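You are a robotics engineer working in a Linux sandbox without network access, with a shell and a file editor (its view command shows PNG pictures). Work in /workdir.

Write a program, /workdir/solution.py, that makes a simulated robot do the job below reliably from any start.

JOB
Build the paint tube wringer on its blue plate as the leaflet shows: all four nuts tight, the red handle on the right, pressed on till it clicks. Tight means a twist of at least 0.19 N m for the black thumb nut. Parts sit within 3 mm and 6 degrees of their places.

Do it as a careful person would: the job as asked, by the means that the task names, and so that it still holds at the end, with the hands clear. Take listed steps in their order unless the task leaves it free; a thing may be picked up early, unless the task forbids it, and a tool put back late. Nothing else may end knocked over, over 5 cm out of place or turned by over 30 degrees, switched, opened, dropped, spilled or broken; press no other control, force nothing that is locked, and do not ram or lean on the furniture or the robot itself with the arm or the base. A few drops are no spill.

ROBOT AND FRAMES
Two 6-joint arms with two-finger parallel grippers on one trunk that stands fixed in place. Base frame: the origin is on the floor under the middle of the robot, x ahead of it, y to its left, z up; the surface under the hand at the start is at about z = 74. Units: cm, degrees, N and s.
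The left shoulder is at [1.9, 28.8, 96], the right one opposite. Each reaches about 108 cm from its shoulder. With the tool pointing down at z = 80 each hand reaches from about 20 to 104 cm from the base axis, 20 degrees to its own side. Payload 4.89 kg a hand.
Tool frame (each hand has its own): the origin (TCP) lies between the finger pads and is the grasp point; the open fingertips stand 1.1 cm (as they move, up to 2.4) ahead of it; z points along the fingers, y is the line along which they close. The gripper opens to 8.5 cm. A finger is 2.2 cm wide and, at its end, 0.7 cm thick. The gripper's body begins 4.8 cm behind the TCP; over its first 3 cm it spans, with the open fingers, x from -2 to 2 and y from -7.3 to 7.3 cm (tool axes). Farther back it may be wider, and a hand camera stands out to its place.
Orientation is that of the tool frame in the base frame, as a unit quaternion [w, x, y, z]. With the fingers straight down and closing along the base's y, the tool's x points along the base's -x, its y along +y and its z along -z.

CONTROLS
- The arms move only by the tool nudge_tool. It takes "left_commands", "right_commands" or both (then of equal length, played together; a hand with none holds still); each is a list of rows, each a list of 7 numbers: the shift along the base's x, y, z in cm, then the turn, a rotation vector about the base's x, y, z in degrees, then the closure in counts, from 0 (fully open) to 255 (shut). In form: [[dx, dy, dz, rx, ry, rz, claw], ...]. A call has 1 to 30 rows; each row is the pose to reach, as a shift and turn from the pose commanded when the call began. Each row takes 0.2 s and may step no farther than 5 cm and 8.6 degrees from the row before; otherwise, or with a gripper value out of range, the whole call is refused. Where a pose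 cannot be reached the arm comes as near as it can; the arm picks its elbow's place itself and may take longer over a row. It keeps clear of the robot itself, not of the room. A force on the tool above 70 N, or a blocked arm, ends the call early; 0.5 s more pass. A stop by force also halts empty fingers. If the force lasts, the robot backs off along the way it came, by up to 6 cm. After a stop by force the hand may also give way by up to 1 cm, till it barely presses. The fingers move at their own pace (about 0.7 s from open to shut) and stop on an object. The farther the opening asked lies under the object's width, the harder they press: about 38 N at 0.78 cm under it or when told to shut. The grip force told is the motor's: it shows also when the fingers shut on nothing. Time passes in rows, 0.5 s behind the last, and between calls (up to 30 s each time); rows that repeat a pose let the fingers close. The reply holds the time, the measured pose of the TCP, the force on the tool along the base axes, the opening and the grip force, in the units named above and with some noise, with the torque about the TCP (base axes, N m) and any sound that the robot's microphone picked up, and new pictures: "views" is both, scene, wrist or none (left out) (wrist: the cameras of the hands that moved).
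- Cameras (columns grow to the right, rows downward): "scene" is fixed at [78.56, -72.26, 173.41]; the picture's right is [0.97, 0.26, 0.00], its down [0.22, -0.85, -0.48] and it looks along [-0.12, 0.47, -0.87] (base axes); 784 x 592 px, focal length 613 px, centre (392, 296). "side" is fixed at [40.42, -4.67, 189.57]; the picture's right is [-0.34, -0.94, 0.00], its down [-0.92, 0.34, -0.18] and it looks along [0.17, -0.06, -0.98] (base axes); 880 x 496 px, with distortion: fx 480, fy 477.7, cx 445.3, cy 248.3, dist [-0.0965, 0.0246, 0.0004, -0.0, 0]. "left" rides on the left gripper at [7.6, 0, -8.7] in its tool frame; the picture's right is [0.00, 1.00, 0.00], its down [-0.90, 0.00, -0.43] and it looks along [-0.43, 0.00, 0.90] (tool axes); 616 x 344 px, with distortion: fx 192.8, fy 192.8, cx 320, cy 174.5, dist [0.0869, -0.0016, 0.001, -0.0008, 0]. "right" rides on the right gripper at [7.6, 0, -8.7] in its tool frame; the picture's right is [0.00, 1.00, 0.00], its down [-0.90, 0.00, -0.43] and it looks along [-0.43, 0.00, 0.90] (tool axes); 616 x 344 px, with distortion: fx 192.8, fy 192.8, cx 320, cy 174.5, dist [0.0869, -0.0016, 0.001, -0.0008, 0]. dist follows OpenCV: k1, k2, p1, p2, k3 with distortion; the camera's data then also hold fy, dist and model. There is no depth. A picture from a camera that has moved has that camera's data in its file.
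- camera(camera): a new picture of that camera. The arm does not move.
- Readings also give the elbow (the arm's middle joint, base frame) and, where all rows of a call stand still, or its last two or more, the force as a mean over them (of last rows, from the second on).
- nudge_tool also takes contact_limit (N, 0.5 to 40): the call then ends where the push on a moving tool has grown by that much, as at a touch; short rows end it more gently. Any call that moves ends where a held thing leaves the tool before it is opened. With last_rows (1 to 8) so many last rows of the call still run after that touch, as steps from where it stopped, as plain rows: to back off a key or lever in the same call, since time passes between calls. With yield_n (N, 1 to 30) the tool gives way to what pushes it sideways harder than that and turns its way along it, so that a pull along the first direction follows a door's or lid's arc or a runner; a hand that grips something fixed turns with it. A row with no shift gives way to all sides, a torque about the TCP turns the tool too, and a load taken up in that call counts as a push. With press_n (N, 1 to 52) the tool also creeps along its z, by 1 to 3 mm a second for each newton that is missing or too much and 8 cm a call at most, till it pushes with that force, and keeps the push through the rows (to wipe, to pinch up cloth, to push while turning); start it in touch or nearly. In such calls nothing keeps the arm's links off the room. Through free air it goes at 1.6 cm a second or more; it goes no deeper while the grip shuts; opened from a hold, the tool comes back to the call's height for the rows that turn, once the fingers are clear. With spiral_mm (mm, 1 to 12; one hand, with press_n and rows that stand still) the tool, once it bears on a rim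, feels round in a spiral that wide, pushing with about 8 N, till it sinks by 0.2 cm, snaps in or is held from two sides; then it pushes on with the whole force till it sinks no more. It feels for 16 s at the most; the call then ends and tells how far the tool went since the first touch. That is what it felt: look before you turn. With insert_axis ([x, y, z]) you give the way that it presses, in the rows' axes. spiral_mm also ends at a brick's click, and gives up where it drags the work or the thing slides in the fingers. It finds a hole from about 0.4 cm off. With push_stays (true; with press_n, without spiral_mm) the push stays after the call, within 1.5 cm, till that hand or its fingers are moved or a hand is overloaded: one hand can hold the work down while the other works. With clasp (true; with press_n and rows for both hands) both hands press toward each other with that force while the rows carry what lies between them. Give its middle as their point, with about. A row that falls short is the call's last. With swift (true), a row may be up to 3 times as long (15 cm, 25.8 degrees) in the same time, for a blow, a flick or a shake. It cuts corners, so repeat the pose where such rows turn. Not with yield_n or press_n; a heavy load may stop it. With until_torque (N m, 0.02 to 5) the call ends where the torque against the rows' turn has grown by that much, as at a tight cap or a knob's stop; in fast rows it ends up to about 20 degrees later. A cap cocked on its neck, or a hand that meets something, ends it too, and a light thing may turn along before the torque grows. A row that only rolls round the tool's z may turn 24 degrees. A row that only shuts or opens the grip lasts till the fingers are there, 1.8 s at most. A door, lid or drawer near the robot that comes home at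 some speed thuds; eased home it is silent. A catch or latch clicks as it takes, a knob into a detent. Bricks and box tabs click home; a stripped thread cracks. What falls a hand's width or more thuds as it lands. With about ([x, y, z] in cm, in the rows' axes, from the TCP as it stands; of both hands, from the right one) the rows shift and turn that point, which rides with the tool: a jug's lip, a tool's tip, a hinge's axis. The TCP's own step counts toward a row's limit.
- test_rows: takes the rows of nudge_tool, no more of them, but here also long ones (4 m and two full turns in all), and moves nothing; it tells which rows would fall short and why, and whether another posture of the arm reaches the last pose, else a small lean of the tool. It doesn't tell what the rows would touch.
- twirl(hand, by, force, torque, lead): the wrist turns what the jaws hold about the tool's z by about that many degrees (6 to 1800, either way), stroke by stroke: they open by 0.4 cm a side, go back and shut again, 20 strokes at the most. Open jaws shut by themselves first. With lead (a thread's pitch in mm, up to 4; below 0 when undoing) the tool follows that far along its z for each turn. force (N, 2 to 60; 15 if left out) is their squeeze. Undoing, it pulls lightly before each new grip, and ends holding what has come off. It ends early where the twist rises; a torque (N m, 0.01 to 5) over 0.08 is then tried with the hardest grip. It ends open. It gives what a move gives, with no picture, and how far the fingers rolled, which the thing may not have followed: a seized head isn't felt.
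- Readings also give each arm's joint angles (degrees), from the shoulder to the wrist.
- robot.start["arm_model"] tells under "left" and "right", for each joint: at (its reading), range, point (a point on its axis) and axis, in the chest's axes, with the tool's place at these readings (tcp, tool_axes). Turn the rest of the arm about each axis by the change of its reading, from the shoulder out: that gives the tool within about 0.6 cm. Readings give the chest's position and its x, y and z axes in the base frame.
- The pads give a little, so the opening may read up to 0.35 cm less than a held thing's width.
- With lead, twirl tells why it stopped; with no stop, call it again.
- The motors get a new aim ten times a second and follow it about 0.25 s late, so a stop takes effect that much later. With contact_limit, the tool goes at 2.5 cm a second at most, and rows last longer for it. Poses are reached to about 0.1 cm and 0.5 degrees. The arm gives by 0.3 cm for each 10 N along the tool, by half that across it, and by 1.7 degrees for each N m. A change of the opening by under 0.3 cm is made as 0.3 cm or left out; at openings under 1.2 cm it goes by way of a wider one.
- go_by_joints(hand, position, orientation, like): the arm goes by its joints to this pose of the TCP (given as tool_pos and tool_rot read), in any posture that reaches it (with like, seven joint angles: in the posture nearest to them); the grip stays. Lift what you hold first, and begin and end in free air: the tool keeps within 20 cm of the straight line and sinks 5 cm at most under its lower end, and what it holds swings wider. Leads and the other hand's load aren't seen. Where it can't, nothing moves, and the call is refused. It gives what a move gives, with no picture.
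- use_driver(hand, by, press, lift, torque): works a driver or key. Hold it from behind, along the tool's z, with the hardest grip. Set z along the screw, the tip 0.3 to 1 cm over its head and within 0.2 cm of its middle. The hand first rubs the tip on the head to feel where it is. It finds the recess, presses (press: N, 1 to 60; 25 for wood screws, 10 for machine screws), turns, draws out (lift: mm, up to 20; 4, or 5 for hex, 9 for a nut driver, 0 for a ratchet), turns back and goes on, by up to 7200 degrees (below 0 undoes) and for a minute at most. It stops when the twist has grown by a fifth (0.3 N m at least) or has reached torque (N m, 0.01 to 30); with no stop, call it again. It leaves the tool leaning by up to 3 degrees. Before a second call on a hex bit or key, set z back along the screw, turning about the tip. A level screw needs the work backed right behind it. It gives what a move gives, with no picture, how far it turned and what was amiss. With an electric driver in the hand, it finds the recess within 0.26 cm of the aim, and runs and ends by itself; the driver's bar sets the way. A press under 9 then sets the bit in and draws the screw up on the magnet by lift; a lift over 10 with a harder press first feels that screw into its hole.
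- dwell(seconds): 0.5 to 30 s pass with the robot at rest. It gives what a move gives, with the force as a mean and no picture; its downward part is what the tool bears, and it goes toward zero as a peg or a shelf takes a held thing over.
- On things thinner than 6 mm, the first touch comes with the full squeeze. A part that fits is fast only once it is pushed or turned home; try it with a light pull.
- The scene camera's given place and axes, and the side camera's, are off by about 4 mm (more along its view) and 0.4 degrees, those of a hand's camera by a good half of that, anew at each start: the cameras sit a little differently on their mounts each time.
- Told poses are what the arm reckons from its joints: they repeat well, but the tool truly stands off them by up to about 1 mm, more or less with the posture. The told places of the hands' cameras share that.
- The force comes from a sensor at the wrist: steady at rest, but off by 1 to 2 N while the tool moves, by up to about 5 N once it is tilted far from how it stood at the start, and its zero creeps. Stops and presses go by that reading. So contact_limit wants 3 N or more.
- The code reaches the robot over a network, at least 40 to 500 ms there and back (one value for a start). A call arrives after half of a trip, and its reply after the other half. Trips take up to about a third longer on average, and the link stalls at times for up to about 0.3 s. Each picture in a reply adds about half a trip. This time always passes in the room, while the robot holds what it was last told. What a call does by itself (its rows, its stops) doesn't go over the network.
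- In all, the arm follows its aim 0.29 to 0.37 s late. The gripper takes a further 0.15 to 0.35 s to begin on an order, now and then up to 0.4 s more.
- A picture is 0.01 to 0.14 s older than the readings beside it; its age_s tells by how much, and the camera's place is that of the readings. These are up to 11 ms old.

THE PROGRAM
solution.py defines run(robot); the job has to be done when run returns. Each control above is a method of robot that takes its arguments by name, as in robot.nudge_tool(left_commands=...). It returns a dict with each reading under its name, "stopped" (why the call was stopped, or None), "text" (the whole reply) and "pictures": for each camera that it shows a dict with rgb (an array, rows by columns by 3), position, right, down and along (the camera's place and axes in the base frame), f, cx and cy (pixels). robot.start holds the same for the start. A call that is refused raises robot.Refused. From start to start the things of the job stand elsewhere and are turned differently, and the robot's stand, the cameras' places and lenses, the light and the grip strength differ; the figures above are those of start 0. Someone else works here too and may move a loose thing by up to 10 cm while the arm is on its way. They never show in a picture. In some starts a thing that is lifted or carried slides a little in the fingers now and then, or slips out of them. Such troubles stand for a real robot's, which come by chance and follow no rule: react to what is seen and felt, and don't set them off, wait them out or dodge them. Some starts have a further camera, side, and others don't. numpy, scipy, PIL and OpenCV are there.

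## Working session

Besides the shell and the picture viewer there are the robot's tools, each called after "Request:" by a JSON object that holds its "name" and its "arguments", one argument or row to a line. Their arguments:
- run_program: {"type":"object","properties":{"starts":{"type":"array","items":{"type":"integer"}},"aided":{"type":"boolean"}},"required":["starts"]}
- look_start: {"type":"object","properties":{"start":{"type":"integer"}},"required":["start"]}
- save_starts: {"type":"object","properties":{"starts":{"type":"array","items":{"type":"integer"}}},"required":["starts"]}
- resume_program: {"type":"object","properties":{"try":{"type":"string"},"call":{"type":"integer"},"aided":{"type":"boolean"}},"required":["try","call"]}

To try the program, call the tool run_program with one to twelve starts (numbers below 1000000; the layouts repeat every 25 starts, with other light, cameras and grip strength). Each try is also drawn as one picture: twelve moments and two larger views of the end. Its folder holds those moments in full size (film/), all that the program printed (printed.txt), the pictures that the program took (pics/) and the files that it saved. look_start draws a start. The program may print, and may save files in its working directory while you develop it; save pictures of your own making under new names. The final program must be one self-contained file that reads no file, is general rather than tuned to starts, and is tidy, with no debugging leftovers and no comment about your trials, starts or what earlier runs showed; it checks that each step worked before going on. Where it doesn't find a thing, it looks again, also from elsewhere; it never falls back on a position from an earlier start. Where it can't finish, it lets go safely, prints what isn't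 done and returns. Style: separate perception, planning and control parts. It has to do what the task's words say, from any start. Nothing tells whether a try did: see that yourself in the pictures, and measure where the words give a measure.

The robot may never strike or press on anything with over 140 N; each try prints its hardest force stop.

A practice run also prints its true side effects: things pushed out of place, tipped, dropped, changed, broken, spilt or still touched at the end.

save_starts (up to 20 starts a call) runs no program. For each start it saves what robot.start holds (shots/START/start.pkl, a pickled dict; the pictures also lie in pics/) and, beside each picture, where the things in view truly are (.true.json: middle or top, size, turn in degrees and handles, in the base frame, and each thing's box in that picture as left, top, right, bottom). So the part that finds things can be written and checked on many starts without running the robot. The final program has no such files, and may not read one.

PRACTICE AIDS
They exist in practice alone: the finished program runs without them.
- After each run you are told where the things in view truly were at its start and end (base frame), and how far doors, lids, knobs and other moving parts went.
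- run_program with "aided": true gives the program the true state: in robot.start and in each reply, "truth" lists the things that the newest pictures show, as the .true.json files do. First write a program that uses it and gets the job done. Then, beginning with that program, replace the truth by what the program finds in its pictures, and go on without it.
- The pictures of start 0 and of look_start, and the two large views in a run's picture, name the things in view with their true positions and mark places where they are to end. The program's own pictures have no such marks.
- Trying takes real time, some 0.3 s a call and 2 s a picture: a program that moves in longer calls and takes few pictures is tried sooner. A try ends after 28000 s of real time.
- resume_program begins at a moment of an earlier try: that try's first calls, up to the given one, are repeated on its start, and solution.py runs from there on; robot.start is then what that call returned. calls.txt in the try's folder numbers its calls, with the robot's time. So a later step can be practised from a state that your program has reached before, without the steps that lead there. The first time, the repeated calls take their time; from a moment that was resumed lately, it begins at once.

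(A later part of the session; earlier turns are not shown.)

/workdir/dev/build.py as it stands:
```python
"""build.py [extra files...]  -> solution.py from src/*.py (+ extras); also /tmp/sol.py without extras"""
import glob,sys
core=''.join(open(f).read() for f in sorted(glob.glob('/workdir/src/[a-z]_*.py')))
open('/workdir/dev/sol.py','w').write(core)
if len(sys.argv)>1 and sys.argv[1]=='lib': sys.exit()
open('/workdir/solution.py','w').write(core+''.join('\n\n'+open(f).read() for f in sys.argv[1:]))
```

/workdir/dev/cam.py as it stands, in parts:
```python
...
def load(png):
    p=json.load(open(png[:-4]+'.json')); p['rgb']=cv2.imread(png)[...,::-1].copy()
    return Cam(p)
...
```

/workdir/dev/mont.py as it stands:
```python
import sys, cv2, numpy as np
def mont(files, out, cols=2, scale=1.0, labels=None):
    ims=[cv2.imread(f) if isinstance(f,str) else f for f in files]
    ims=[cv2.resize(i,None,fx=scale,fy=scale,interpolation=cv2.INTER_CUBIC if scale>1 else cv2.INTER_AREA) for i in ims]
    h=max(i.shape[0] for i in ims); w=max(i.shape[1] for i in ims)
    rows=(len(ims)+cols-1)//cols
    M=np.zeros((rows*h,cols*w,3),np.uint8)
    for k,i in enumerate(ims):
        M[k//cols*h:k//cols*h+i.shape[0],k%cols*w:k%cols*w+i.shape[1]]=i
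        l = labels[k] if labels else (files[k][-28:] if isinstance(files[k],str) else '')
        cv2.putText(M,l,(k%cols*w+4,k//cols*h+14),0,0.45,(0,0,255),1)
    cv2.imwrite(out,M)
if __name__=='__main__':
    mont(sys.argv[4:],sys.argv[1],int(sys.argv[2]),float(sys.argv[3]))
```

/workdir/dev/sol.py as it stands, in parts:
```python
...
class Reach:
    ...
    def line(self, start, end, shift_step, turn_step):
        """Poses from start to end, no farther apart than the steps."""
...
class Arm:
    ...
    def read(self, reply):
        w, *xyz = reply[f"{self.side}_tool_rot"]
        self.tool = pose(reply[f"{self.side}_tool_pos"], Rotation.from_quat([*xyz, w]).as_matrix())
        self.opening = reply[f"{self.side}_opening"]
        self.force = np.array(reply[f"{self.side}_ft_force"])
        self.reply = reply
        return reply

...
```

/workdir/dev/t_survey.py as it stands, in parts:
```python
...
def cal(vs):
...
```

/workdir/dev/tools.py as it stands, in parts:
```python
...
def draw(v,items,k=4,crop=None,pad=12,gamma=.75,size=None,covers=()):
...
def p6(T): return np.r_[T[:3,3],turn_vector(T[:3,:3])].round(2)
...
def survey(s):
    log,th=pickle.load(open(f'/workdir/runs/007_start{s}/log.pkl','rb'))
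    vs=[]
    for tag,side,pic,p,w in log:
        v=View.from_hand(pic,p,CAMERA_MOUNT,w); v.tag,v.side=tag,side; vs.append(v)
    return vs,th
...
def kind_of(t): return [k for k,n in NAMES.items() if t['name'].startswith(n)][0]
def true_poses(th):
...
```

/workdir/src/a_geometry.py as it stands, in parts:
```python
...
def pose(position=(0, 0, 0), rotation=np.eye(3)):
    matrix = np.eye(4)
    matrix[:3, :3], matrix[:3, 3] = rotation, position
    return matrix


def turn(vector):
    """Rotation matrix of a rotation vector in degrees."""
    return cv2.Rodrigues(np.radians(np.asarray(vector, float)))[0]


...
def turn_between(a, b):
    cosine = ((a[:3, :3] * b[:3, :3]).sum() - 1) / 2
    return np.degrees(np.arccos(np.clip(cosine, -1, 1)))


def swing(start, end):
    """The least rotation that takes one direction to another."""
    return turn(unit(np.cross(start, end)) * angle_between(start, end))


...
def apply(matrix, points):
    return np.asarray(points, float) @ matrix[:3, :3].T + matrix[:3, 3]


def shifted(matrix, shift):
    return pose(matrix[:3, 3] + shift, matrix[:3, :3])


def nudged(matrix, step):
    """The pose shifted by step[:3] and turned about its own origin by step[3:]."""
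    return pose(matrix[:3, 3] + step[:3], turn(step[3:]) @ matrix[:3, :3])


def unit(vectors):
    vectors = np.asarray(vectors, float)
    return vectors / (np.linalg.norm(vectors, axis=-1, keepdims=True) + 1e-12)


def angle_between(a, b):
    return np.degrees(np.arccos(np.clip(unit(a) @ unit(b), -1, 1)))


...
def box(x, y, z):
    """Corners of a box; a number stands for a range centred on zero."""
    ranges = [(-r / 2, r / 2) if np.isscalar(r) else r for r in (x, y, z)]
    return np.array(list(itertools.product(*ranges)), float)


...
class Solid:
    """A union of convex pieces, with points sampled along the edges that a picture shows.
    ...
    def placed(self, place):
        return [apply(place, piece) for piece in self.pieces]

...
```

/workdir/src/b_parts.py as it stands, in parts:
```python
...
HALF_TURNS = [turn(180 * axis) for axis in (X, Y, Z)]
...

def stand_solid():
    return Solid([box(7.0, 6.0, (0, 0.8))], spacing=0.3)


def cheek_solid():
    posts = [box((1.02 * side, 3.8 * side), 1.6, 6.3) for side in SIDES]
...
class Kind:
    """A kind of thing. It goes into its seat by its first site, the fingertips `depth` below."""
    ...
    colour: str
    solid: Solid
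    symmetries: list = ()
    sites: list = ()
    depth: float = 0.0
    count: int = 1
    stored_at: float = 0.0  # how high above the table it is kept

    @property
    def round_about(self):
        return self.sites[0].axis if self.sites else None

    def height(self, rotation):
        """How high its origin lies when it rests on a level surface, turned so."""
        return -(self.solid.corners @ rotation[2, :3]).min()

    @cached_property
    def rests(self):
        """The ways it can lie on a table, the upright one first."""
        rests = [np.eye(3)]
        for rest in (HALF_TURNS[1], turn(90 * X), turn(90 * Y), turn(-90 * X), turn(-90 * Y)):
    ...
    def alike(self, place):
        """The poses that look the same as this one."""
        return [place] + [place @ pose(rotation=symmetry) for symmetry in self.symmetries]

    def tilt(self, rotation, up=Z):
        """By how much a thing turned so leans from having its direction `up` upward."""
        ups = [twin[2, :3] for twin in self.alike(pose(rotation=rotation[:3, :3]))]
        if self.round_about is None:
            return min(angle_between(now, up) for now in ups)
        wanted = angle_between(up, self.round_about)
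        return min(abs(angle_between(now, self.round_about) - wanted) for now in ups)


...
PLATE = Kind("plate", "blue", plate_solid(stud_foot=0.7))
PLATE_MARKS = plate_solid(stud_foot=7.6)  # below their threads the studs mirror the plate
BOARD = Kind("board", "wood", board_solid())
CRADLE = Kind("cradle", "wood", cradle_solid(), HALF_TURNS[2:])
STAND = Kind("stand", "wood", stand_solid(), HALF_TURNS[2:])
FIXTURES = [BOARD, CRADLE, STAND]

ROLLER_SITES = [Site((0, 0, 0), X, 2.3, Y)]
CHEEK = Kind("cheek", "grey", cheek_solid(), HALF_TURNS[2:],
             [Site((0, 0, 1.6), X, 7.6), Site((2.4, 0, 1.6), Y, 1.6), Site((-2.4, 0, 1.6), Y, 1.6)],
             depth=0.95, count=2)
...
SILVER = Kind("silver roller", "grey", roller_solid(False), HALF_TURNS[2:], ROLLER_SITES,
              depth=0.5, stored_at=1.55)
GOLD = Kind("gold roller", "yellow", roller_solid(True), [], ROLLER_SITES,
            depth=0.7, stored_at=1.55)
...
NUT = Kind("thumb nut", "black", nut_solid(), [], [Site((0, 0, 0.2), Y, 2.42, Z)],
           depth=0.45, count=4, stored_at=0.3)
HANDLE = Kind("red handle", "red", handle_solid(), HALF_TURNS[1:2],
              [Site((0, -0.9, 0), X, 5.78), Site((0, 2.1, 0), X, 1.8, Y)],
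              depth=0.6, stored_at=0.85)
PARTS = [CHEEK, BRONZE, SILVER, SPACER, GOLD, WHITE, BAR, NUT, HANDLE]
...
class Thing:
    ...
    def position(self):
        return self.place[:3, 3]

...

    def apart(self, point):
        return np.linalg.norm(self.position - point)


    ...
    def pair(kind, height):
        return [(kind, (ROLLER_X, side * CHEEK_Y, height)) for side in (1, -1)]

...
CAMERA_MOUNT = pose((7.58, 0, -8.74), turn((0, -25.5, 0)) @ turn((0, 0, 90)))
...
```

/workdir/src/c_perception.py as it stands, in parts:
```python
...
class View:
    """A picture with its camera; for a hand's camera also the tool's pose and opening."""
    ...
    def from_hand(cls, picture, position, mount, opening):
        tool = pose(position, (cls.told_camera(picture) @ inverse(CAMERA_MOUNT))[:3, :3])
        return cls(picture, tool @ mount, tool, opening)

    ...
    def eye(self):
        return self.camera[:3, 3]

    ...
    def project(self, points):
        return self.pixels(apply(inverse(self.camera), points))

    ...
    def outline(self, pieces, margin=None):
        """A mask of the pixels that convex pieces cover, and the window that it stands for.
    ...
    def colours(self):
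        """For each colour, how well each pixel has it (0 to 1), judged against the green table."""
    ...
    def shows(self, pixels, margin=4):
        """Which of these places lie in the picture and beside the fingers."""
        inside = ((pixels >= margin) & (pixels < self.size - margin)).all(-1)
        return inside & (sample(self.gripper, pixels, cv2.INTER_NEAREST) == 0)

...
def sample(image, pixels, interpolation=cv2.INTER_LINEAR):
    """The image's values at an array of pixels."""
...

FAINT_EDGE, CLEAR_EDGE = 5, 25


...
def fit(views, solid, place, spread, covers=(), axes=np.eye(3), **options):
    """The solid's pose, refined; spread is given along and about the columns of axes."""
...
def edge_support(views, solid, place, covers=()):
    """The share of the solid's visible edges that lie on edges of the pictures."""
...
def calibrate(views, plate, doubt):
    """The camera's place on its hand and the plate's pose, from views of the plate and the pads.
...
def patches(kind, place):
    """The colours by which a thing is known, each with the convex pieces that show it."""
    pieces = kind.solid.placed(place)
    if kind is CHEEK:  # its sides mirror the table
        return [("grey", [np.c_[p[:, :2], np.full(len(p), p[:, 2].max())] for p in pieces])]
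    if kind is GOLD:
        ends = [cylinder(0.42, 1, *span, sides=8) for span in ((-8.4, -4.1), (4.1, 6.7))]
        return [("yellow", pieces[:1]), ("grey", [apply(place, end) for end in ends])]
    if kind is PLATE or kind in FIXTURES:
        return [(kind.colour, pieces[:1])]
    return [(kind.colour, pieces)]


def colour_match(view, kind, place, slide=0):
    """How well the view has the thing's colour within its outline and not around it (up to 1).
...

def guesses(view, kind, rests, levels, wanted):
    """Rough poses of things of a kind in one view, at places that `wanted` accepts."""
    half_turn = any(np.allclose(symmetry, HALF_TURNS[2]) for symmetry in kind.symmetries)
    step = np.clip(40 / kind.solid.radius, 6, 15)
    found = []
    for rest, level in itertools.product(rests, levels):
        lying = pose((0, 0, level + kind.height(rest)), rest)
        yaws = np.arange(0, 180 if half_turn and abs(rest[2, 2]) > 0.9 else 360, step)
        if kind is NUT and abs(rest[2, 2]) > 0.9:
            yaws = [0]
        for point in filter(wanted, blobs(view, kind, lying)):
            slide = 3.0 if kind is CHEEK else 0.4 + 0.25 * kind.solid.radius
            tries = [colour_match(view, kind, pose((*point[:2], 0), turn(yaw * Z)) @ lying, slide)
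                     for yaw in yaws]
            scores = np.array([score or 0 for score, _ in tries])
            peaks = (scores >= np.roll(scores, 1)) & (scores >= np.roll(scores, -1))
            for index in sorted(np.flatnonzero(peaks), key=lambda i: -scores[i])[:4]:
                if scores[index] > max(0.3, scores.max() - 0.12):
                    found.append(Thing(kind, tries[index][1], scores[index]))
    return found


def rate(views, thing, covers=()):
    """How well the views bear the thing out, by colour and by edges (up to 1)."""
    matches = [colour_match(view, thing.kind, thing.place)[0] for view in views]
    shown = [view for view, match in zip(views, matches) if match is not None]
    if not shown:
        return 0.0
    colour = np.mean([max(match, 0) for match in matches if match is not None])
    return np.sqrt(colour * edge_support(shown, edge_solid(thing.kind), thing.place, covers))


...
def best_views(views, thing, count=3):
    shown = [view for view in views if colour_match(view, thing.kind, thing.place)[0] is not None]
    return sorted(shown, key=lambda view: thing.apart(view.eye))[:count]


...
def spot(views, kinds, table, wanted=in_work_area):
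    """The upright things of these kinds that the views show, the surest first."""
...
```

```bash
cd /workdir && python - <<'E'
import re
p='src/b_parts.py'; s=open(p).read()
s=s.replace('''def stand_solid():
    return Solid([box(7.0, 6.0, (0, 0.8))], spacing=0.3)


''','')
s=s.replace('''STAND = Kind("stand", "wood", stand_solid(), HALF_TURNS[2:])
FIXTURES = [BOARD, CRADLE, STAND]
''','')
open(p,'w').write(s)
p='src/c_perception.py'; s=open(p).read()
s=s.replace("if kind is PLATE or kind in FIXTURES:","if kind in (PLATE, BOARD):")
s+='''

# ---- What is known of the table ----

class Floor:
    """A map of the table top: where it is bare, and how high unknown things may stand on it."""

    CELL, CORNER, SHAPE = 0.5, np.array([35, -85]), np.array([180, 290])
    BARE, WOOD, FOREIGN, UNSEEN = range(4)

    def __init__(self, level):
        self.level = level
        corners = np.moveaxis(np.indices(self.SHAPE), 0, -1) * self.CELL + self.CORNER
        self.points = np.insert(corners, 2, level, axis=-1)
        self.cells = np.full(self.SHAPE, self.UNSEEN, np.uint8)
        self.heights = np.zeros(self.SHAPE)

    def update(self, views, things):
        seen = np.min([self._cells_in(view, things) for view in views], axis=0)
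        self.cells = np.where(seen == self.UNSEEN, self.cells, seen)
        foreign, wood = (opened(self.cells == what, 3) for what in (self.FOREIGN, self.WOOD))
        bare = opened(self.cells == self.BARE, 3)
        depth = np.zeros(self.SHAPE)
        for row in range(1, self.SHAPE[0]):
            going_on = foreign[row] | (depth[row - 1] > 0) & ~bare[row]
            depth[row] = going_on * (depth[row - 1] + self.CELL)
        self.heights = np.where(depth > 0, np.maximum(3.5, 2.1 * depth), 0.8 * wood)

    def _cells_in(self, view, things):
        known, _ = view.outline([p for thing in things for p in thing.kind.solid.placed(thing.place)])
        known = cv2.dilate(known, np.ones((7, 7))) > 0
        picture = np.select([view.colours["table"] > 0.5, known, view.colours["wood"] > 0.5],
                            [self.BARE, self.UNSEEN, self.WOOD], self.FOREIGN).astype(np.uint8)
        pixels = view.project(self.points)
        shown = view.shows(pixels) & (unit(self.points - view.eye)[..., 2] < -0.4)
        return np.where(shown, sample(picture, pixels, cv2.INTER_NEAREST), self.UNSEEN)

    def at(self, layer, points):
        index = np.clip(np.round((points[..., :2] - self.CORNER) / self.CELL), 0, self.SHAPE - 1)
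        return layer[tuple(np.moveaxis(index.astype(int), -1, 0))]


def opened(mask, size):
    """The mask without its specks."""
    return cv2.morphologyEx(mask.astype(np.uint8), cv2.MORPH_OPEN, np.ones((size, size))) > 0
'''
open(p,'w').write(s)
E
python dev/build.py lib
cat > dev/t_floor.py <<'E'
import sys; sys.path.insert(0,'/workdir/dev')
from tools import *
from t_survey import cal
ims=[]
for s in [int(a) for a in sys.argv[1:]]:
    vs,th=survey(s); P=cal(vs); V=[v for v in vs if v.tag=='survey']
    f=f'/tmp/spotb{s}.pkl'
    K={k.name:k for k in PARTS+[BOARD,PLATE]}
    if os.path.exists(f): S=[Thing(K[n],p,sc) for n,p,sc in pickle.load(open(f,'rb'))]
    else:
        S=spot(V,[BOARD],74)[:1]+spot(V,PARTS,74); pickle.dump([(x.kind.name,x.place,x.score) for x in S],open(f,'wb'))
    TP=true_poses(th); line={}
    for x in S:
        m=[(k,T) for k,T,_ in TP if k is x.kind and np.linalg.norm(T[:3,3]-x.position)<1.5]
        if m: tag='%.2f'%x.score+('' if alike(x,Thing(*m[0]),.45,8) else '(err %.1f %s)'%(x.apart(m[0][1][:3,3]),'' if alike(x,Thing(*m[0]),3,8) else 'ang'))
        elif x.score>.42: tag='[%.2f @%.0f,%.0f]'%(x.score,*x.position[:2])
        else: continue
        line.setdefault(x.kind.name.split()[0]+x.kind.name.split()[-1][:3],[]).append(tag)
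    print(s,'; '.join(k+' '+' '.join(v) for k,v in line.items()))
    for k,T,_ in TP:
        if not any(x.kind is k and x.apart(T[:3,3])<1.5 for x in S): print('MISSED',k.name,T[:3,3])
    known=[P]+[t for k in PARTS+[BOARD] for t in [t for t in S if t.kind is k][:k.count]]
    t=time.time(); F=Floor(74); F.update(V,known)
    col=np.array([(170,200,170),(60,110,170),(0,0,255),(128,128,128)],np.uint8)[F.cells]
    h=cv2.applyColorMap(np.clip(F.heights*12,0,255).astype(np.uint8),cv2.COLORMAP_JET)
    cv2.imwrite(f'/tmp/floor{s}.png',cv2.resize(np.hstack([col[::-1,::-1],h[::-1,::-1]]),None,fx=1.2,fy=1.2,interpolation=cv2.INTER_NEAREST))
E
(python dev/t_floor.py 25 28 30 32 40 44 | grep -v '^\[\|^plates' > /tmp/o1 2>&1 &  python dev/t_floor.py 26 29 35 47 48 38 | grep -v '^\[\|^plates' > /tmp/o2 2>&1; wait); cat /tmp/o1 /tmp/o2; python dev/mont.py /tmp/a.png 2 1 $(for s in 25 28 30 32 40 44 26 29 35 47 48 38; do echo /tmp/floor$s.png; done)
```

```text
25 boardboa [0.75 @68,-40]; redbar 0.89 0.86; redhan [0.82 @91,-51]; thumbnut 0.82 0.80 0.80 [0.66 @81,45] 0.50 [0.44 @93,-20]; whiteblo 0.77 0.74 [0.49 @81,-30] [0.48 @70,45] [0.44 @81,41] [0.43 @93,-34]; silverrol 0.73 [0.45 @91,-27] [0.42 @100,7]; bronzeblo 0.72 0.70 [0.53 @86,-35] [0.47 @64,51] [0.44 @86,-33] [0.42 @64,40]; blackspa 0.72 0.70 [0.42 @86,46]; cheekche 0.66 0.60; goldrol 0.64
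28 boardboa [0.76 @77,-45]; redbar 0.87 0.84; redhan [0.80 @99,-58]; thumbnut 0.78 0.74 0.73 [0.66 @91,41] 0.53; blackspa 0.76 0.74 [0.42 @96,41]; silverrol 0.74 [0.53 @100,-31]; whiteblo 0.73 0.72 [0.47 @78,-17] [0.45 @80,41] [0.45 @90,-46] [0.43 @90,-43]; goldrol 0.69; bronzeblo 0.68 0.64 [0.52 @96,-42] [0.51 @96,-45] [0.48 @74,35] [0.44 @74,46]; cheekche 0.68 0.50
30 boardboa [0.71 @65,-42]; redbar 0.86 0.83; redhan [0.84 @94,-51]; blackspa 0.80 0.79; thumbnut 0.80 0.79 0.75 [0.66 @86,45] 0.61(err 0.7 ) [0.45 @91,46]; whiteblo 0.78 0.74 [0.54 @84,-35] [0.47 @75,45] [0.43 @96,-39] [0.42 @86,40]; cheekche 0.76 0.67; bronzeblo 0.76 0.71 [0.53 @90,-35] [0.47 @89,-39] [0.46 @69,51] [0.43 @69,40]; silverrol 0.72 [0.51 @94,-31]; goldrol 0.68
32 boardboa [0.75 @66,-46]; redbar 0.91 0.84; thumbnut 0.84 0.81 0.75 [0.68 @86,35] 0.65(err 0.6 ); redhan [0.82 @97,-59]; bronzeblo 0.79 0.75 [0.47 @88,-46] [0.45 @69,30] [0.44 @69,41] [0.44 @88,-49]; whiteblo 0.79 0.78 [0.51 @75,35] [0.48 @82,-46] [0.48 @98,48] [0.47 @96,-41] [0.46 @86,30] [0.46 @82,-49]; blackspa 0.77 0.76 [0.46 @91,36]; cheekche 0.73 0.71; silverrol 0.71 [0.59 @93,-33] [0.48 @106,-34] [0.46 @94,-19]; goldrol 0.67
40 boardboa [0.68 @57,-34]; redbar 0.89 0.84; whiteblo 0.80 0.73 [0.48 @70,51] [0.47 @92,11] [0.42 @81,46]; thumbnut 0.80 0.78 0.76 [0.65 @81,50] 0.60(err 0.7 ); redhan [0.80 @75,-50]; blackspa 0.76 0.73; cheekche 0.73 0.70; goldrol 0.70; bronzeblo 0.70 0.57 [0.44 @84,-28] [0.43 @64,45] [0.42 @85,-33]; silverrol [0.46 @90,-16] [0.45 @90,6] 0.43(err 0.6 )
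44 boardboa [0.73 @71,-37]; redbar 0.88 0.87; redhan [0.80 @95,-45]; whiteblo 0.79 0.72 [0.49 @75,51] [0.45 @98,9]; thumbnut 0.77 0.74 0.73 [0.62 @86,50] 0.58(err 0.5 ); cheekche 0.76 0.70; blackspa 0.71 0.65; bronzeblo 0.69 0.68 [0.45 @89,-25]; silverrol 0.66 [0.48 @95,-9]; goldrol 0.65
26 boardboa [0.69 @66,-39]; redbar 0.87 0.86; thumbnut 0.82 0.76 0.76 0.72 [0.61 @80,50]; redhan [0.81 @82,-48]; blackspa 0.77 0.69; whiteblo 0.73 0.73 [0.45 @70,51]; bronzeblo 0.73 0.64 [0.49 @85,-35] [0.44 @86,-33]; silverrol 0.70; cheekche 0.70 0.64; goldrol 0.67
29 boardboa [0.74 @66,-37]; redbar 0.88 0.87; redhan [0.82 @95,-50]; whiteblo 0.80 0.72 [0.47 @80,40]; thumbnut 0.78 0.76 0.74 0.70 [0.64 @91,40] [0.47 @105,-30] [0.42 @105,-36]; blackspa 0.77 0.75 [0.43 @96,40]; silverrol 0.73 [0.55 @101,-31] [0.47 @101,-12]; goldrol 0.72; cheekche 0.68 0.58; bronzeblo 0.64 0.61 [0.47 @74,35]
35 boardboa [0.67 @67,-34]; redbar 0.89 0.84; redhan [0.82 @85,-43]; thumbnut 0.82 0.75 0.73 0.73 [0.67 @81,50]; blackspa 0.79 0.71; whiteblo 0.78 0.72 [0.52 @83,-26] [0.51 @70,50] [0.45 @83,-29]; bronzeblo 0.75 0.73 [0.47 @89,-26] [0.45 @64,45] [0.44 @88,-30]; cheekche 0.70 0.67; silverrol 0.66 [0.51 @91,-21] [0.46 @91,7]; goldrol 0.64
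47 boardboa [0.74 @72,-38]; redbar 0.89 0.89; thumbnut 0.81 0.80 0.76 0.73 [0.66 @86,45] [0.43 @98,-34]; whiteblo 0.80 0.64 [0.49 @84,-31] [0.46 @75,46] [0.45 @84,-35]; redhan [0.80 @93,-49]; blackspa 0.74 0.70; silverrol 0.71; cheekche 0.68 0.66; bronzeblo 0.67 0.56 [0.46 @90,-34] [0.44 @90,-30]; goldrol 0.64
48 boardboa [0.72 @79,-50]; redbar 0.86 0.86; blackspa 0.79 0.67 [0.45 @96,40]; thumbnut 0.77 0.77 0.74 0.71 [0.63 @91,41] [0.44 @91,35]; cheekche 0.76 0.70; whiteblo 0.76 0.73 [0.50 @80,40] [0.48 @92,-42] [0.47 @78,-17]; redhan [0.76 @90,-61]; silverrol 0.71 [0.54 @101,-30] [0.50 @101,-15]; bronzeblo 0.68 0.67 [0.50 @74,35] [0.46 @97,-44] [0.46 @74,46] [0.46 @97,-46]; goldrol 0.62
38 boardboa [0.67 @68,-34]; redbar 0.84 0.77; redhan [0.75 @73,-53]; thumbnut 0.75 0.74 0.69 0.68 [0.59 @80,50]; whiteblo 0.74 0.70 [0.47 @70,51] [0.45 @81,-29]; bronzeblo 0.70 0.60 [0.44 @86,-30]; blackspa 0.68 0.68; silverrol 0.67; cheekche 0.67 0.40; goldrol 0.54
```

View /tmp/a.png

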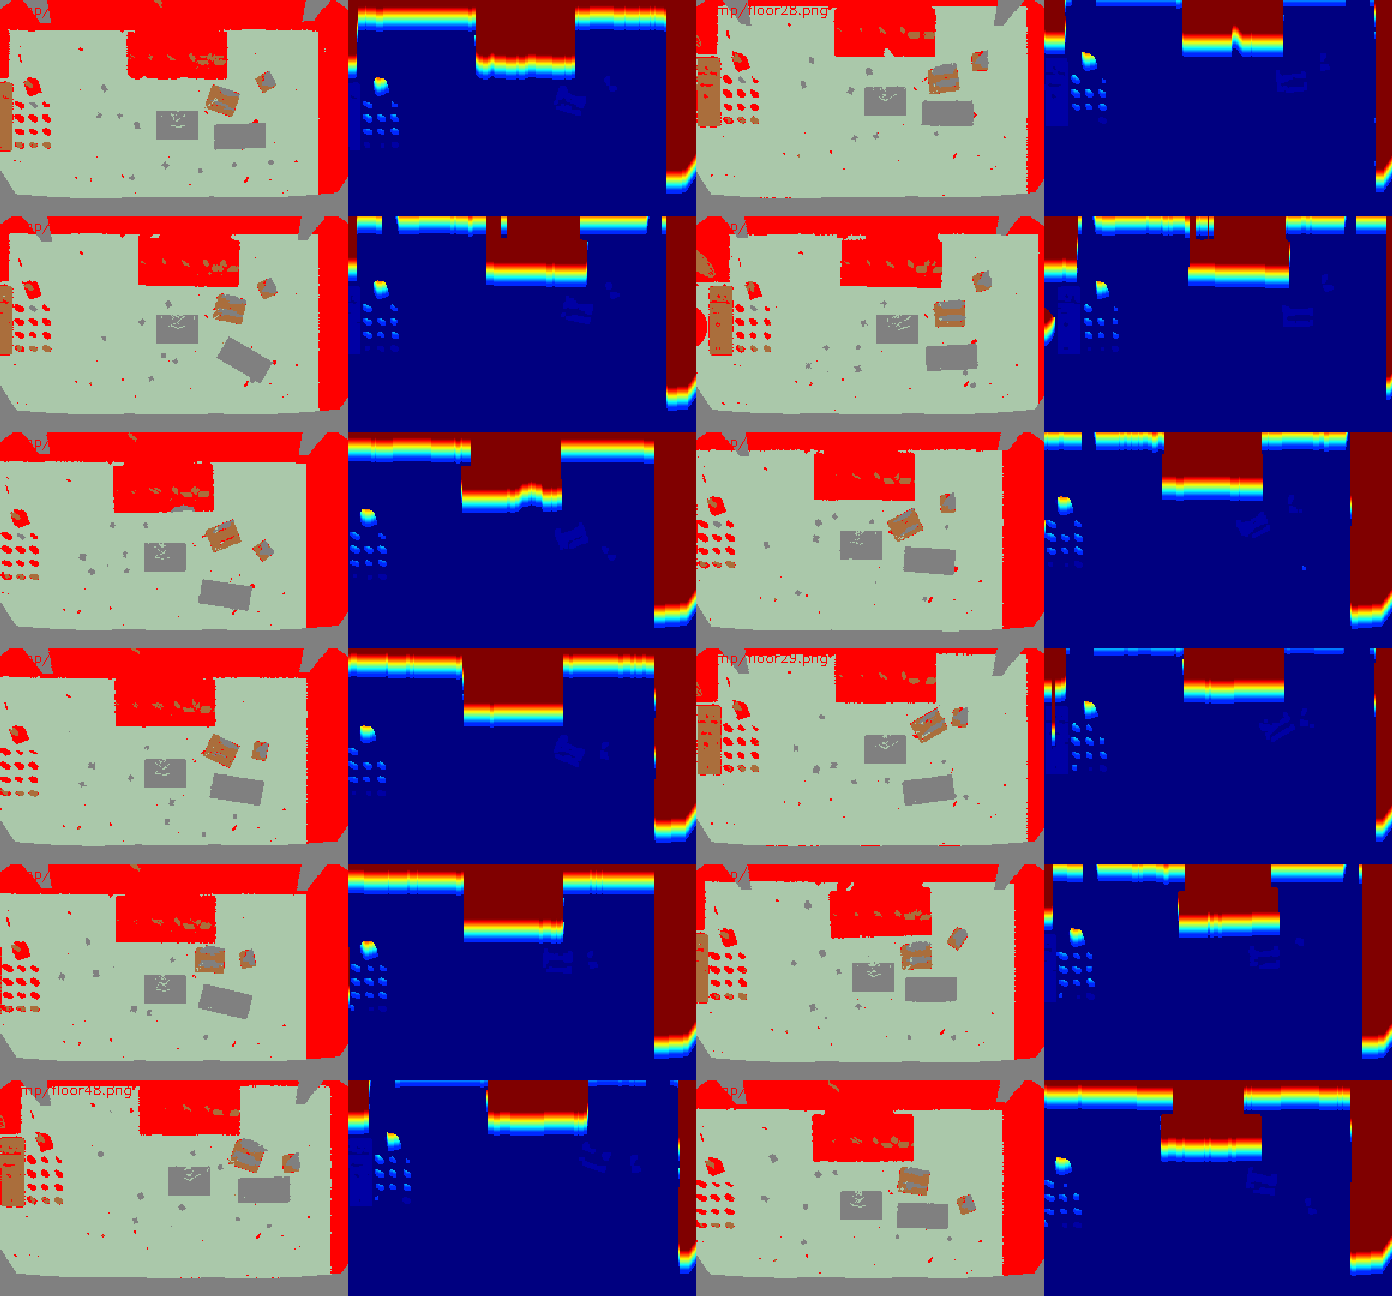

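```bash
cd /workdir && cat > /tmp/t.py <<'E'
import sys; sys.path.insert(0,'/workdir/dev')
from tools import *
from t_survey import cal
ims=[]
for s,kind,lo in ((40,SILVER,0),(38,CHEEK,1)):
    vs,th=survey(s); P=cal(vs); V=[v for v in vs if v.tag=='survey']
    K={k.name:k for k in PARTS+[BOARD,PLATE]}
    S=[Thing(K[n],p,sc) for n,p,sc in pickle.load(open(f'/tmp/spotb{s}.pkl','rb'))]
    x=[t for t in S if t.kind is kind and any(k is kind and t.apart(T[:3,3])<1.5 for k,T,_ in true_poses(th))][lo]
    T=min((T for k,T,_ in true_poses(th) if k is kind),key=lambda T:x.apart(T[:3,3])); print(p6(x.place),p6(T),rate(best_views(V,x),Thing(kind,T)))
    for v in best_views(V,x):
        ims.append(draw(v,[x.shape],size=330)); print(colour_match(v,kind,T)[0],edge_support([v],kind.solid,T))
mont(ims,'/tmp/a.png',3)
E
python /tmp/t.py | grep -v '^plates'
```

```text
[72.47 -8.93 74.   -0.    0.   -0.02] [0.07 0.08 0.01 0.14 0.02 0.17] [-0.   -0.02  0.36  0.21  0.18  0.02]
[ 79.12 -34.73  76.68  -0.    -0.    12.26] [ 78.8 -34.2  76.7   0.    0.   16. ] 0.5076853206203282
0.6935435267857143 0.3644701600526891
0.6486132170024671 0.2861323952761396
0.7170619164443598 0.4696033703535461
[72.48 -9.07 73.99 -0.    0.   -0.1 ] [ 0.25  0.08  0.19  0.1   0.15 -0.1 ] [-0.16  0.11  0.06 -0.06  0.78  0.25]
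[78.73 15.28 77.17 -0.    0.   32.74] [  78.9   15.1   77.1   -0.    -0.  -155. ] 0.5707025529914947
0.7625222480675309 0.3590654256361542
0.7376984682950106 0.5700993364930942
0.5832988226591651 0.45089907150734043
```

View /tmp/a.png

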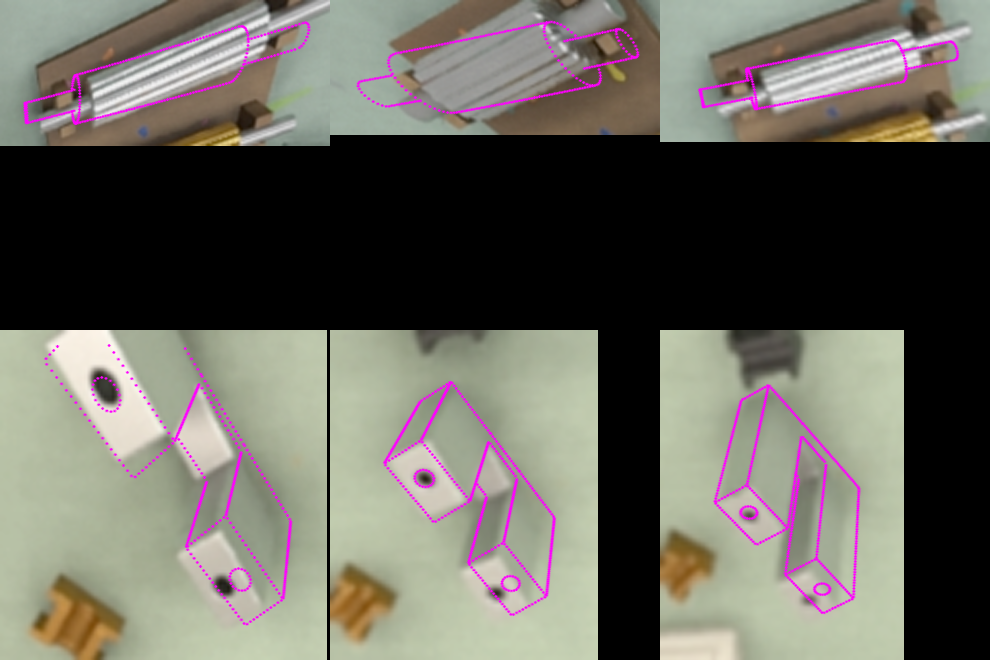

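```bash
cd /workdir && python - <<'E'
p='src/c_perception.py'; s=open(p).read()
a=s.index('def rate(views, thing, covers=()):')
b=s.index('# ---- What is known of the table ----')
new='''def colour_score(views, kind, place):
    return np.mean([colour_match(view, kind, place)[0] or 0 for view in views])


def best_views(views, thing, count=3):
    shown = [view for view in views if colour_match(view, thing.kind, thing.place)[0] is not None]
    return sorted(shown, key=lambda view: thing.apart(view.eye))[:count]


def edge_solid(kind):
    return PLATE_MARKS if kind is PLATE else kind.solid


def rated(views, kind, place, covers=()):
    """The thing, scored by how well the views bear it out in colour and edges (up to 1)."""
    thing = Thing(kind, place, 0.0)
    if views := best_views(views, thing, len(views)):
        colour = max(colour_score(views, kind, place), 0)
        thing.score = np.sqrt(colour * edge_support(views, edge_solid(kind), place, covers))
    return thing


def climb(views, kind, place, steps):
    """The pose, moved by such steps and parts of them to where the views have its colour best."""
    best = colour_score(views, kind, place)
    for share in (1, 1, 0.5, 0.25):
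        for step in share * np.diag(steps)[np.flatnonzero(steps)]:
            for trial in (nudged(place, step), nudged(place, -step)):
                if (score := colour_score(views, kind, trial)) > best:
                    best, place = score, trial
                    break
    return place


def alike(a, b, distance, angle):
    """Whether two things lie so nearly the same way."""
    if a.kind is not b.kind or a.apart(b.position) > distance:
        return False
    axis = a.kind.round_about
    return any(angle > (turn_between(twin, b.place) if axis is None else
                        angle_between(twin[:3, :3] @ axis, b.place[:3, :3] @ axis))
               for twin in a.kind.alike(a.place))


def overlap(a, b):
    """Whether two things cover much of each other, seen from above."""
    hulls = [cv2.convexHull(apply(thing.place, thing.kind.solid.corners)[:, :2].astype(np.float32))
             for thing in (a, b)]
    return cv2.intersectConvexConvex(*hulls)[0] > 0.35 * min(map(cv2.contourArea, hulls))


def spot(views, kinds, table, wanted=in_work_area, tumbled=False):
    """Things of these kinds that the views show, the surest first."""
    rough = [(guess, view) for kind in kinds for view in views
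             for guess in guesses(view, kind, kind.rests if tumbled else kind.rests[:1],
                                  table + (0.3 if tumbled else kind.stored_at), wanted)]
    tried, found = [], []
    for guess, view in sorted(rough, key=lambda pair: pair[0].apart(pair[1].eye)):
        if any(alike(guess, other, 0.7, 20) for other in tried + found):
            continue
        tried.append(guess)
        kind, near = guess.kind, best_views(views, guess) or [view]
        place = guess.place
        loose = 0.4 if tumbled or kind is NUT else 0
        if loose:
            place = at_best_height(near, guess, view.eye, (-0.6, 4.5 if tumbled else 0.9))
        if colour_score(near, kind, place) > 0.2:
            place = climb(near, kind, place, [0.3, 0.3, loose, 0, 0, 15 / kind.solid.radius])
            place = fit(near, edge_solid(kind), place, [0.5, 0.5, loose, 0, 0, 8],
                        reaches=(3, 2, 1.5))
            found.append(rated(near, kind, place))
    surest = []
    for thing in sorted(found, key=lambda thing: -thing.score - 0.02 * thing.kind.solid.radius):
        if thing.score > 0.25 and not any(overlap(thing, other) for other in surest):
            surest.append(thing)
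    return sorted(surest, key=lambda thing: -thing.score)


def at_best_height(views, thing, eye, span):
    """The thing's pose, moved along the line of sight from the eye to where all views agree."""
    sight = (thing.position - eye) / (thing.position - eye)[2]
    places = [shifted(thing.place, lift * sight) for lift in sorted(np.arange(*span, 0.3), key=abs)]
    return max(places, key=lambda place: colour_score(views, thing.kind, place))


# ---- Looking closely at one thing ----

def refined(views, kind, place, covers):
    """The thing at the nearest pose that fits the views, set level if it nearly is."""
    swivel = 20 / kind.solid.radius
    place = climb(views, kind, place, [0.25, 0.25, 0.25, swivel, swivel, swivel])
    place = fit(views, kind.solid, place, [0.3, 0.3, 0.3, swivel, swivel, swivel], covers)
    level = kind.levelled(place, within=min(7, swivel))
    if level is not None:
        place = fit(views, kind.solid, level, [0.3, 0.3, 0.3, 0, 0, 4], covers, reaches=(2, 1.5))
    return rated(views, kind, place, covers)


def attitudes(kind):
    """Rotations spread evenly over all the ways that a thing can be turned."""
    index = np.arange(100) + 0.5
    height, around = 1 - index / 50, index * np.pi * (3 - np.sqrt(5))
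    ups = np.c_[np.sqrt(1 - height ** 2) * [np.cos(around), np.sin(around)] @ np.eye(100), ].T
    return ups


'''
s=s[:a]+new+s[b:]
s=s.replace('''def guesses(view, kind, rests, levels, wanted):''','''def guesses(view, kind, rests, level, wanted):''').replace('''    for rest, level in itertools.product(rests, levels):
''','''    for rest in rests:
''')
a=s.index('def attitudes(kind):'); b=s.index('# ---- What is known of the table ----')
s=s[:a]+'''def attitudes(kind):
    """Rotations spread over all the ways that a thing of the kind can lie."""
    height = np.linspace(0.99, -0.99, 100)
    around = np.arange(100) * np.pi * (3 - np.sqrt(5))
    directions = np.c_[np.cos(around), np.sin(around), height / np.sqrt(1 - height ** 2)]
    if kind.round_about is not None:
        return [swing(kind.round_about, direction) for direction in directions]
    return [turn(yaw * Z) @ swing(direction, Z) for direction in directions[::2]
            for yaw in range(0, 360, 20)]


def likeliest(views, kind, places, count):
    """Of many rough poses, the few unlike ones that the views' colours favour."""
    chosen = []
    for place in sorted(places, key=lambda place: -colour_score(views, kind, place)):
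        if not any(alike(Thing(kind, place), Thing(kind, other), 1, 25) for other in chosen):
            chosen.append(place)
        if len(chosen) == count:
            break
    return chosen


def locate(views, guess, covers):
    """The exact pose of a thing that two or more close views show about where it is guessed.

    It is tried as guessed, then lying in each of its ways, and at last leaning in any way.
    """
    kind = guess.kind
    best = refined(views, kind, guess.place, covers)
    if best.score > SURE and guess.upright:
        return best
    middle = best.position
    tries = [place for rest in kind.rests for place in likeliest(
        views, kind, [pose(middle, turn(yaw * Z) @ rest) for yaw in range(0, 360, 15)], 3)]
    tries += likeliest(views, kind, [pose(middle, rotation) for rotation in attitudes(kind)], 8)
    return max([best] + [refined(views, kind, place, covers) for place in tries],
               key=lambda thing: thing.score)


'''+s[b:]
s=s.replace("FAINT_EDGE, CLEAR_EDGE = 5, 25","FAINT_EDGE, CLEAR_EDGE = 5, 25\nSURE = 0.7")
a=s.index("        foreign, wood = (opened("); b=s.index("    def _cells_in")
s=s[:a]+'''        foreign = self.cells == self.FOREIGN
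        large = opened(~opened(~foreign, (7, 21)), (17, 17))
        large &= np.cumsum(self.cells == self.BARE, axis=0) > 40
        self.heights = np.max([0.8 * opened(self.cells == self.WOOD, (3, 3)),
                               3.5 * opened(foreign, (3, 3)),
                               2.1 * self.CELL * np.cumsum(large, axis=0)], axis=0)

'''+s[b:]
s=s.replace("np.ones((size, size))) > 0","np.ones(size)) > 0")
s=s.replace('''    """A map of the table top: where it is bare, and how high unknown things may stand on it."""''','''    """A map of the table top: where it is bare, and how high unknown things may stand on it.

    Large things, such as the leaflet and the wall, are taken to rise steeply from their foot.
    """''')
open(p,'w').write(s)

p='src/b_parts.py'; s=open(p).read()
s=s.replace('''    def tilt(self, rotation, up=Z):''','''    def levelled(self, place, within):
        """The pose swung onto the way of resting that it is within some degrees of, if any."""
        if self.round_about is not None:
            axis = place[:3, :3] @ self.round_about
            aims = [(axis, unit(axis * (1, 1, 0))), (axis, Z * np.sign(axis[2]))]
        else:
            aims = [(axis * np.sign(axis[2]), Z) for axis in place[:3, :3].T]
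        now, aim = min(aims, key=lambda pair: angle_between(*pair))
        if angle_between(now, aim) < within:
            return pose(place[:3, 3], swing(now, aim) @ place[:3, :3])
        return None

    def tilt(self, rotation, up=Z):''')
s=s.replace('''    def apart(self, point):''','''    @property
    def upright(self):
        return self.kind.tilt(self.place) < 3

    def apart(self, point):''')
open(p,'w').write(s)
E
python dev/build.py lib; rm /tmp/spotb*.pkl; sed -i 's/^    t=time.time(); F=Floor/    F=Floor/' dev/t_floor.py
time (python dev/t_floor.py 25 28 30 32 40 44 2>&1| grep -v '^\[\|^plates' > /tmp/o1  &  python dev/t_floor.py 26 29 35 47 48 38 2>&1| grep -v '^\[\|^plates' > /tmp/o2 ; wait); cat /tmp/o1 /tmp/o2
```

```text
25 boardboa [0.75 @68,-40]; redbar 0.89 0.85; thumbnut 0.82 0.80 0.79 [0.65 @81,45] 0.50 [0.44 @93,-20]; redhan [0.81 @91,-51]; silverrol 0.74 [0.52 @91,-27] [0.44 @93,-16] [0.43 @100,7]; whiteblo 0.73 0.67 [0.47 @70,45] [0.44 @81,41]; blackspa 0.71 0.69 [0.46 @86,46] [0.43 @87,43]; bronzeblo 0.70 0.67 [0.48 @64,51] [0.43 @64,40]; cheekche 0.66 0.59; goldrol 0.64 0.26(err 1.4 ang)
28 boardboa [0.76 @77,-45]; redbar 0.85 0.83; redhan [0.79 @99,-58]; thumbnut 0.78 0.74 0.74 [0.65 @91,41] 0.52 [0.43 @96,39]; blackspa 0.75 0.74 [0.46 @96,41]; silverrol 0.74 [0.52 @100,-31]; whiteblo 0.73 0.72 [0.45 @80,40]; bronzeblo 0.68 0.64 [0.52 @95,-42] [0.50 @96,-45] [0.48 @74,35] [0.45 @74,46]; goldrol 0.67; cheekche 0.67 0.49
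30 boardboa [0.71 @65,-42]; redbar 0.86 0.83; redhan [0.84 @94,-51]; blackspa 0.80 0.77 [0.43 @91,45]; thumbnut 0.80 0.79 0.75 [0.66 @86,45] 0.61(err 0.7 ) [0.47 @91,46]; cheekche 0.76 0.67; bronzeblo 0.76 0.70 [0.46 @69,51] [0.44 @69,40]; whiteblo 0.75 0.73 [0.51 @96,-38] [0.48 @75,45]; silverrol 0.72 [0.52 @94,-31] [0.43 @97,-22] [0.42 @96,-22]; goldrol 0.66
32 boardboa [0.75 @66,-46]; redbar 0.91 0.84; thumbnut 0.84 0.81 0.75 [0.68 @86,35] 0.65(err 0.6 ); redhan [0.82 @97,-59]; bronzeblo 0.79 0.75 [0.44 @69,41] [0.44 @69,30]; whiteblo 0.77 0.75 [0.53 @75,36] [0.51 @96,-41] [0.46 @98,48] [0.46 @86,30]; blackspa 0.76 0.76 [0.47 @91,36] [0.43 @92,34]; silverrol 0.76 [0.59 @93,-33] [0.54 @95,-20] [0.49 @106,-34]; goldrol 0.73; cheekche 0.73 0.71
40 boardboa [0.67 @57,-34]; redbar 0.86 0.80; thumbnut 0.80 0.77 0.76 [0.65 @81,50] 0.60(err 0.7 ) [0.53 @93,-20]; redhan [0.79 @75,-50]; blackspa 0.72 0.70 [0.46 @86,51]; cheekche 0.70 0.66; whiteblo 0.69 0.67 [0.49 @70,51] [0.47 @92,11] [0.43 @93,-28] [0.42 @81,46]; goldrol 0.69; silverrol 0.68 [0.47 @91,-9] [0.47 @91,-16] [0.44 @93,7] [0.44 @90,6]; bronzeblo 0.65 0.57 [0.43 @64,45]
44 boardboa [0.72 @71,-37]; redbar 0.88 0.81; redhan [0.79 @95,-45]; whiteblo 0.78 0.71 [0.48 @75,50]; thumbnut 0.77 0.74 0.73 [0.62 @86,50] 0.57(err 0.5 ); cheekche 0.76 0.69; blackspa 0.71 0.65 [0.46 @91,51]; bronzeblo 0.69 0.68; silverrol 0.67 [0.51 @96,-9]; goldrol 0.64
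26 boardboa [0.69 @66,-39]; redbar 0.83 0.82; thumbnut 0.82 0.76 0.76 0.72 [0.61 @80,50]; redhan [0.81 @82,-48]; blackspa 0.76 0.65; whiteblo 0.72 0.66 [0.46 @70,51]; bronzeblo 0.71 0.63 [0.42 @86,-33]; cheekche 0.69 0.64; silverrol 0.68; goldrol 0.67
29 boardboa [0.73 @66,-37]; redbar 0.86 0.84; redhan [0.82 @95,-50]; whiteblo 0.79 0.73 [0.47 @78,-17] [0.47 @80,40]; thumbnut 0.78 0.76 0.74 0.70 [0.65 @91,40] [0.48 @104,-30] [0.46 @103,-25] [0.45 @96,39]; blackspa 0.76 0.75 [0.43 @96,41]; silverrol 0.73 [0.58 @101,-31] [0.47 @101,-11] [0.43 @102,-13]; goldrol 0.71; bronzeblo 0.67 0.65 [0.47 @74,35]; cheekche 0.67 0.58
35 boardboa [0.67 @67,-34]; redbar 0.89 0.84; thumbnut 0.82 0.75 0.73 0.73 [0.67 @81,50]; blackspa 0.78 0.67 [0.45 @86,50] [0.44 @87,48]; redhan [0.78 @85,-43]; whiteblo 0.75 0.68 [0.51 @70,50]; bronzeblo 0.73 0.73 [0.43 @64,45]; silverrol 0.71 [0.53 @91,-21] [0.50 @91,-10] [0.45 @91,6]; cheekche 0.70 0.66; goldrol 0.64(err 0.1 ang) 0.28(err 1.3 ang)
47 boardboa [0.73 @73,-38]; redbar 0.89 0.88; thumbnut 0.82 0.80 0.76 0.74 [0.66 @86,45] [0.44 @98,-34] [0.43 @96,-24]; whiteblo 0.80 0.65 [0.46 @75,46]; redhan [0.79 @93,-49]; blackspa 0.74 0.70 [0.42 @91,46]; silverrol 0.72 [0.43 @100,-37]; cheekche 0.67 0.66; bronzeblo 0.67 0.60 [0.44 @91,-32]; goldrol 0.66
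48 boardboa [0.72 @79,-50]; redbar 0.86 0.85; blackspa 0.79 0.66 [0.45 @95,41]; thumbnut 0.77 0.77 0.74 0.71 [0.63 @91,41] [0.44 @91,35]; whiteblo 0.75 0.71 [0.50 @80,41] [0.47 @92,-42]; cheekche 0.75 0.62; redhan [0.75 @90,-61]; silverrol 0.71 [0.53 @101,-30] [0.50 @101,-15] [0.45 @101,-35] [0.43 @102,-31]; bronzeblo 0.67 0.66 [0.53 @96,-46] [0.50 @74,35] [0.49 @97,-44] [0.46 @74,46]; goldrol 0.63
38 boardboa [0.67 @68,-34]; redbar 0.84 0.77; redhan [0.75 @73,-53]; thumbnut 0.75 0.74 0.69 0.68 [0.58 @80,50]; whiteblo 0.72 0.70 [0.47 @70,51]; bronzeblo 0.70 0.60; silverrol 0.69 [0.48 @90,-23]; blackspa 0.68 0.68; cheekche 0.66 0.62; goldrol 0.54(err 0.0 ang)
real	2m57.975s
user	5m46.085s
sys	0m0.660s
```

```bash
cd /workdir && sed -i 's/place = fit(near, edge_solid(kind), place, \[0.5, 0.5, loose, 0, 0, 8\],/place = fit(near, edge_solid(kind), place, [0.5, 0.5, loose + 0.05, 0, 0, 8],/' src/c_perception.py && python dev/build.py lib && cat > dev/t_close.py <<'E'
import sys; sys.path.insert(0,'/workdir/dev')
from tools import *
def load6():
    log=pickle.load(open('/workdir/runs/006_start2/log.pkl','rb'))
    vs=[]
    for tag,pic,p,w,m,th in log:
        v=View.from_hand(pic,p,CAMERA_MOUNT,w); v.tag,v.th,v.pic,v.p=tag,th,pic,p; vs.append(v)
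    m,P=calibrate([v for v in vs if v.tag=='plate'],pose((72.5,-24.03,74),turn(-.27*Z)),(1,1,.01,3))
    for v in vs: v.camera=v.tool@m; v.__dict__.pop('gripper',None)
    return vs,P
if __name__=='__main__':
  vs,P=load6(); print(p6(P))
  for i,v in enumerate(vs):
    if v.tag.startswith('pre '):
        kind=[k for k in PARTS if k.name==v.tag[4:]][0]; V=vs[i-2:i]
        c=apply(v.tool,(0,0,2))
        if kind is HANDLE: T=pose((*c[:2],75.8)); T=max((T@pose(rotation=turn(y*Z))@pose((0,.9,0)) for y in range(-60,60,5)),key=lambda T:colour_score(V,kind,T))
        else:
            t=min((t for t in v.th if kind_of(t) is kind),key=lambda t:np.linalg.norm(t['centre']-c)); T=pose(t['centre'],turn((t['yaw']+90)*Z))
            if kind in (GOLD,SILVER): T=max((pose(t['centre'],turn(y*Z))@pose((0,.85*(kind is GOLD),0)) for y in range(-45,46,2)),key=lambda T:colour_score(V,kind,T))
        t0=time.time(); x=refined(V,kind,nudged(T,np.r_[.2,-.2,.1,0,0,4]),[(PLATE.solid,P)]); t1=time.time()-t0
        flip=HALF_TURNS[2 if kind is GOLD else 1]
        y=refined(V,kind,x.place@pose(rotation=flip),[(PLATE.solid,P)])
        t0=time.time(); z=locate(V,Thing(kind,nudged(T,np.r_[.2,-.2,.1,60,30,40])),[(PLATE.solid,P)]); t2=time.time()-t0
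        print('%-14s'%kind.name,'%.2f flip %.2f'%(x.score,y.score),x.position-T[:3,3],'tilt %.1f'%kind.tilt(x.place),'| free %.2f'%z.score,alike(z,x,.2,4),'t %.1f %.1f'%(t1,t2))
E
python dev/t_close.py
```

```text
[ 72.5  -24.03  73.99   0.     0.    -0.26]
cheek          0.71 flip 0.62 [-0.004  0.02   0.056] tilt 0.0 | free 0.71 True t 0.2 3.2
cheek          0.68 flip 0.60 [0.031 0.053 0.067] tilt 0.0 | free 0.68 True t 0.2 3.4
bronze block   0.80 flip 0.78 [-0.053 -0.038  0.125] tilt 0.0 | free 0.80 True t 0.2 2.3
bronze block   0.81 flip 0.78 [-0.004 -0.012  0.159] tilt 0.0 | free 0.81 True t 0.1 2.5
silver roller  0.73 flip 0.73 [ 0.081 -0.043 -0.053] tilt 0.0 | free 0.73 True t 0.2 1.2
black spacer   0.87 flip 0.87 [ 0.029 -0.019  0.156] tilt 0.0 | free 0.87 True t 0.1 2.3
black spacer   0.86 flip 0.86 [ 0.013 -0.018  0.138] tilt 0.0 | free 0.86 True t 0.1 2.4
gold roller    0.72 flip 0.65 [ 0.089 -0.071 -0.086] tilt 0.0 | free 0.72 True t 0.3 2.4
white block    0.83 flip 0.73 [-0.041  0.023  0.087] tilt 0.0 | free 0.83 True t 0.1 2.6
white block    0.83 flip 0.74 [ 0.058 -0.036  0.082] tilt 0.0 | free 0.83 True t 0.1 2.4
red bar        0.87 flip 0.87 [-0.056  0.029  0.027] tilt 0.0 | free 0.87 True t 0.1 2.3
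red bar        0.89 flip 0.89 [0.017 0.024 0.049] tilt 0.0 | free 0.89 True t 0.1 2.2
thumb nut      0.83 flip 0.73 [-0.013 -0.06   0.1  ] tilt 0.0 | free 0.83 True t 0.1 1.0
thumb nut      0.61 flip 0.56 [0.017 0.019 0.285] tilt 35.1 | free 0.76 False t 0.1 0.9
thumb nut      0.84 flip 0.73 [-0.011 -0.047  0.115] tilt 7.0 | free 0.83 False t 0.1 0.9
thumb nut      0.73 flip 0.57 [0.019 0.072 0.15 ] tilt 14.3 | free 0.76 False t 0.1 0.9
red handle     0.81 flip 0.81 [ 0.022 -0.035 -0.02 ] tilt 0.0 | free 0.81 True t 0.1 2.1
```

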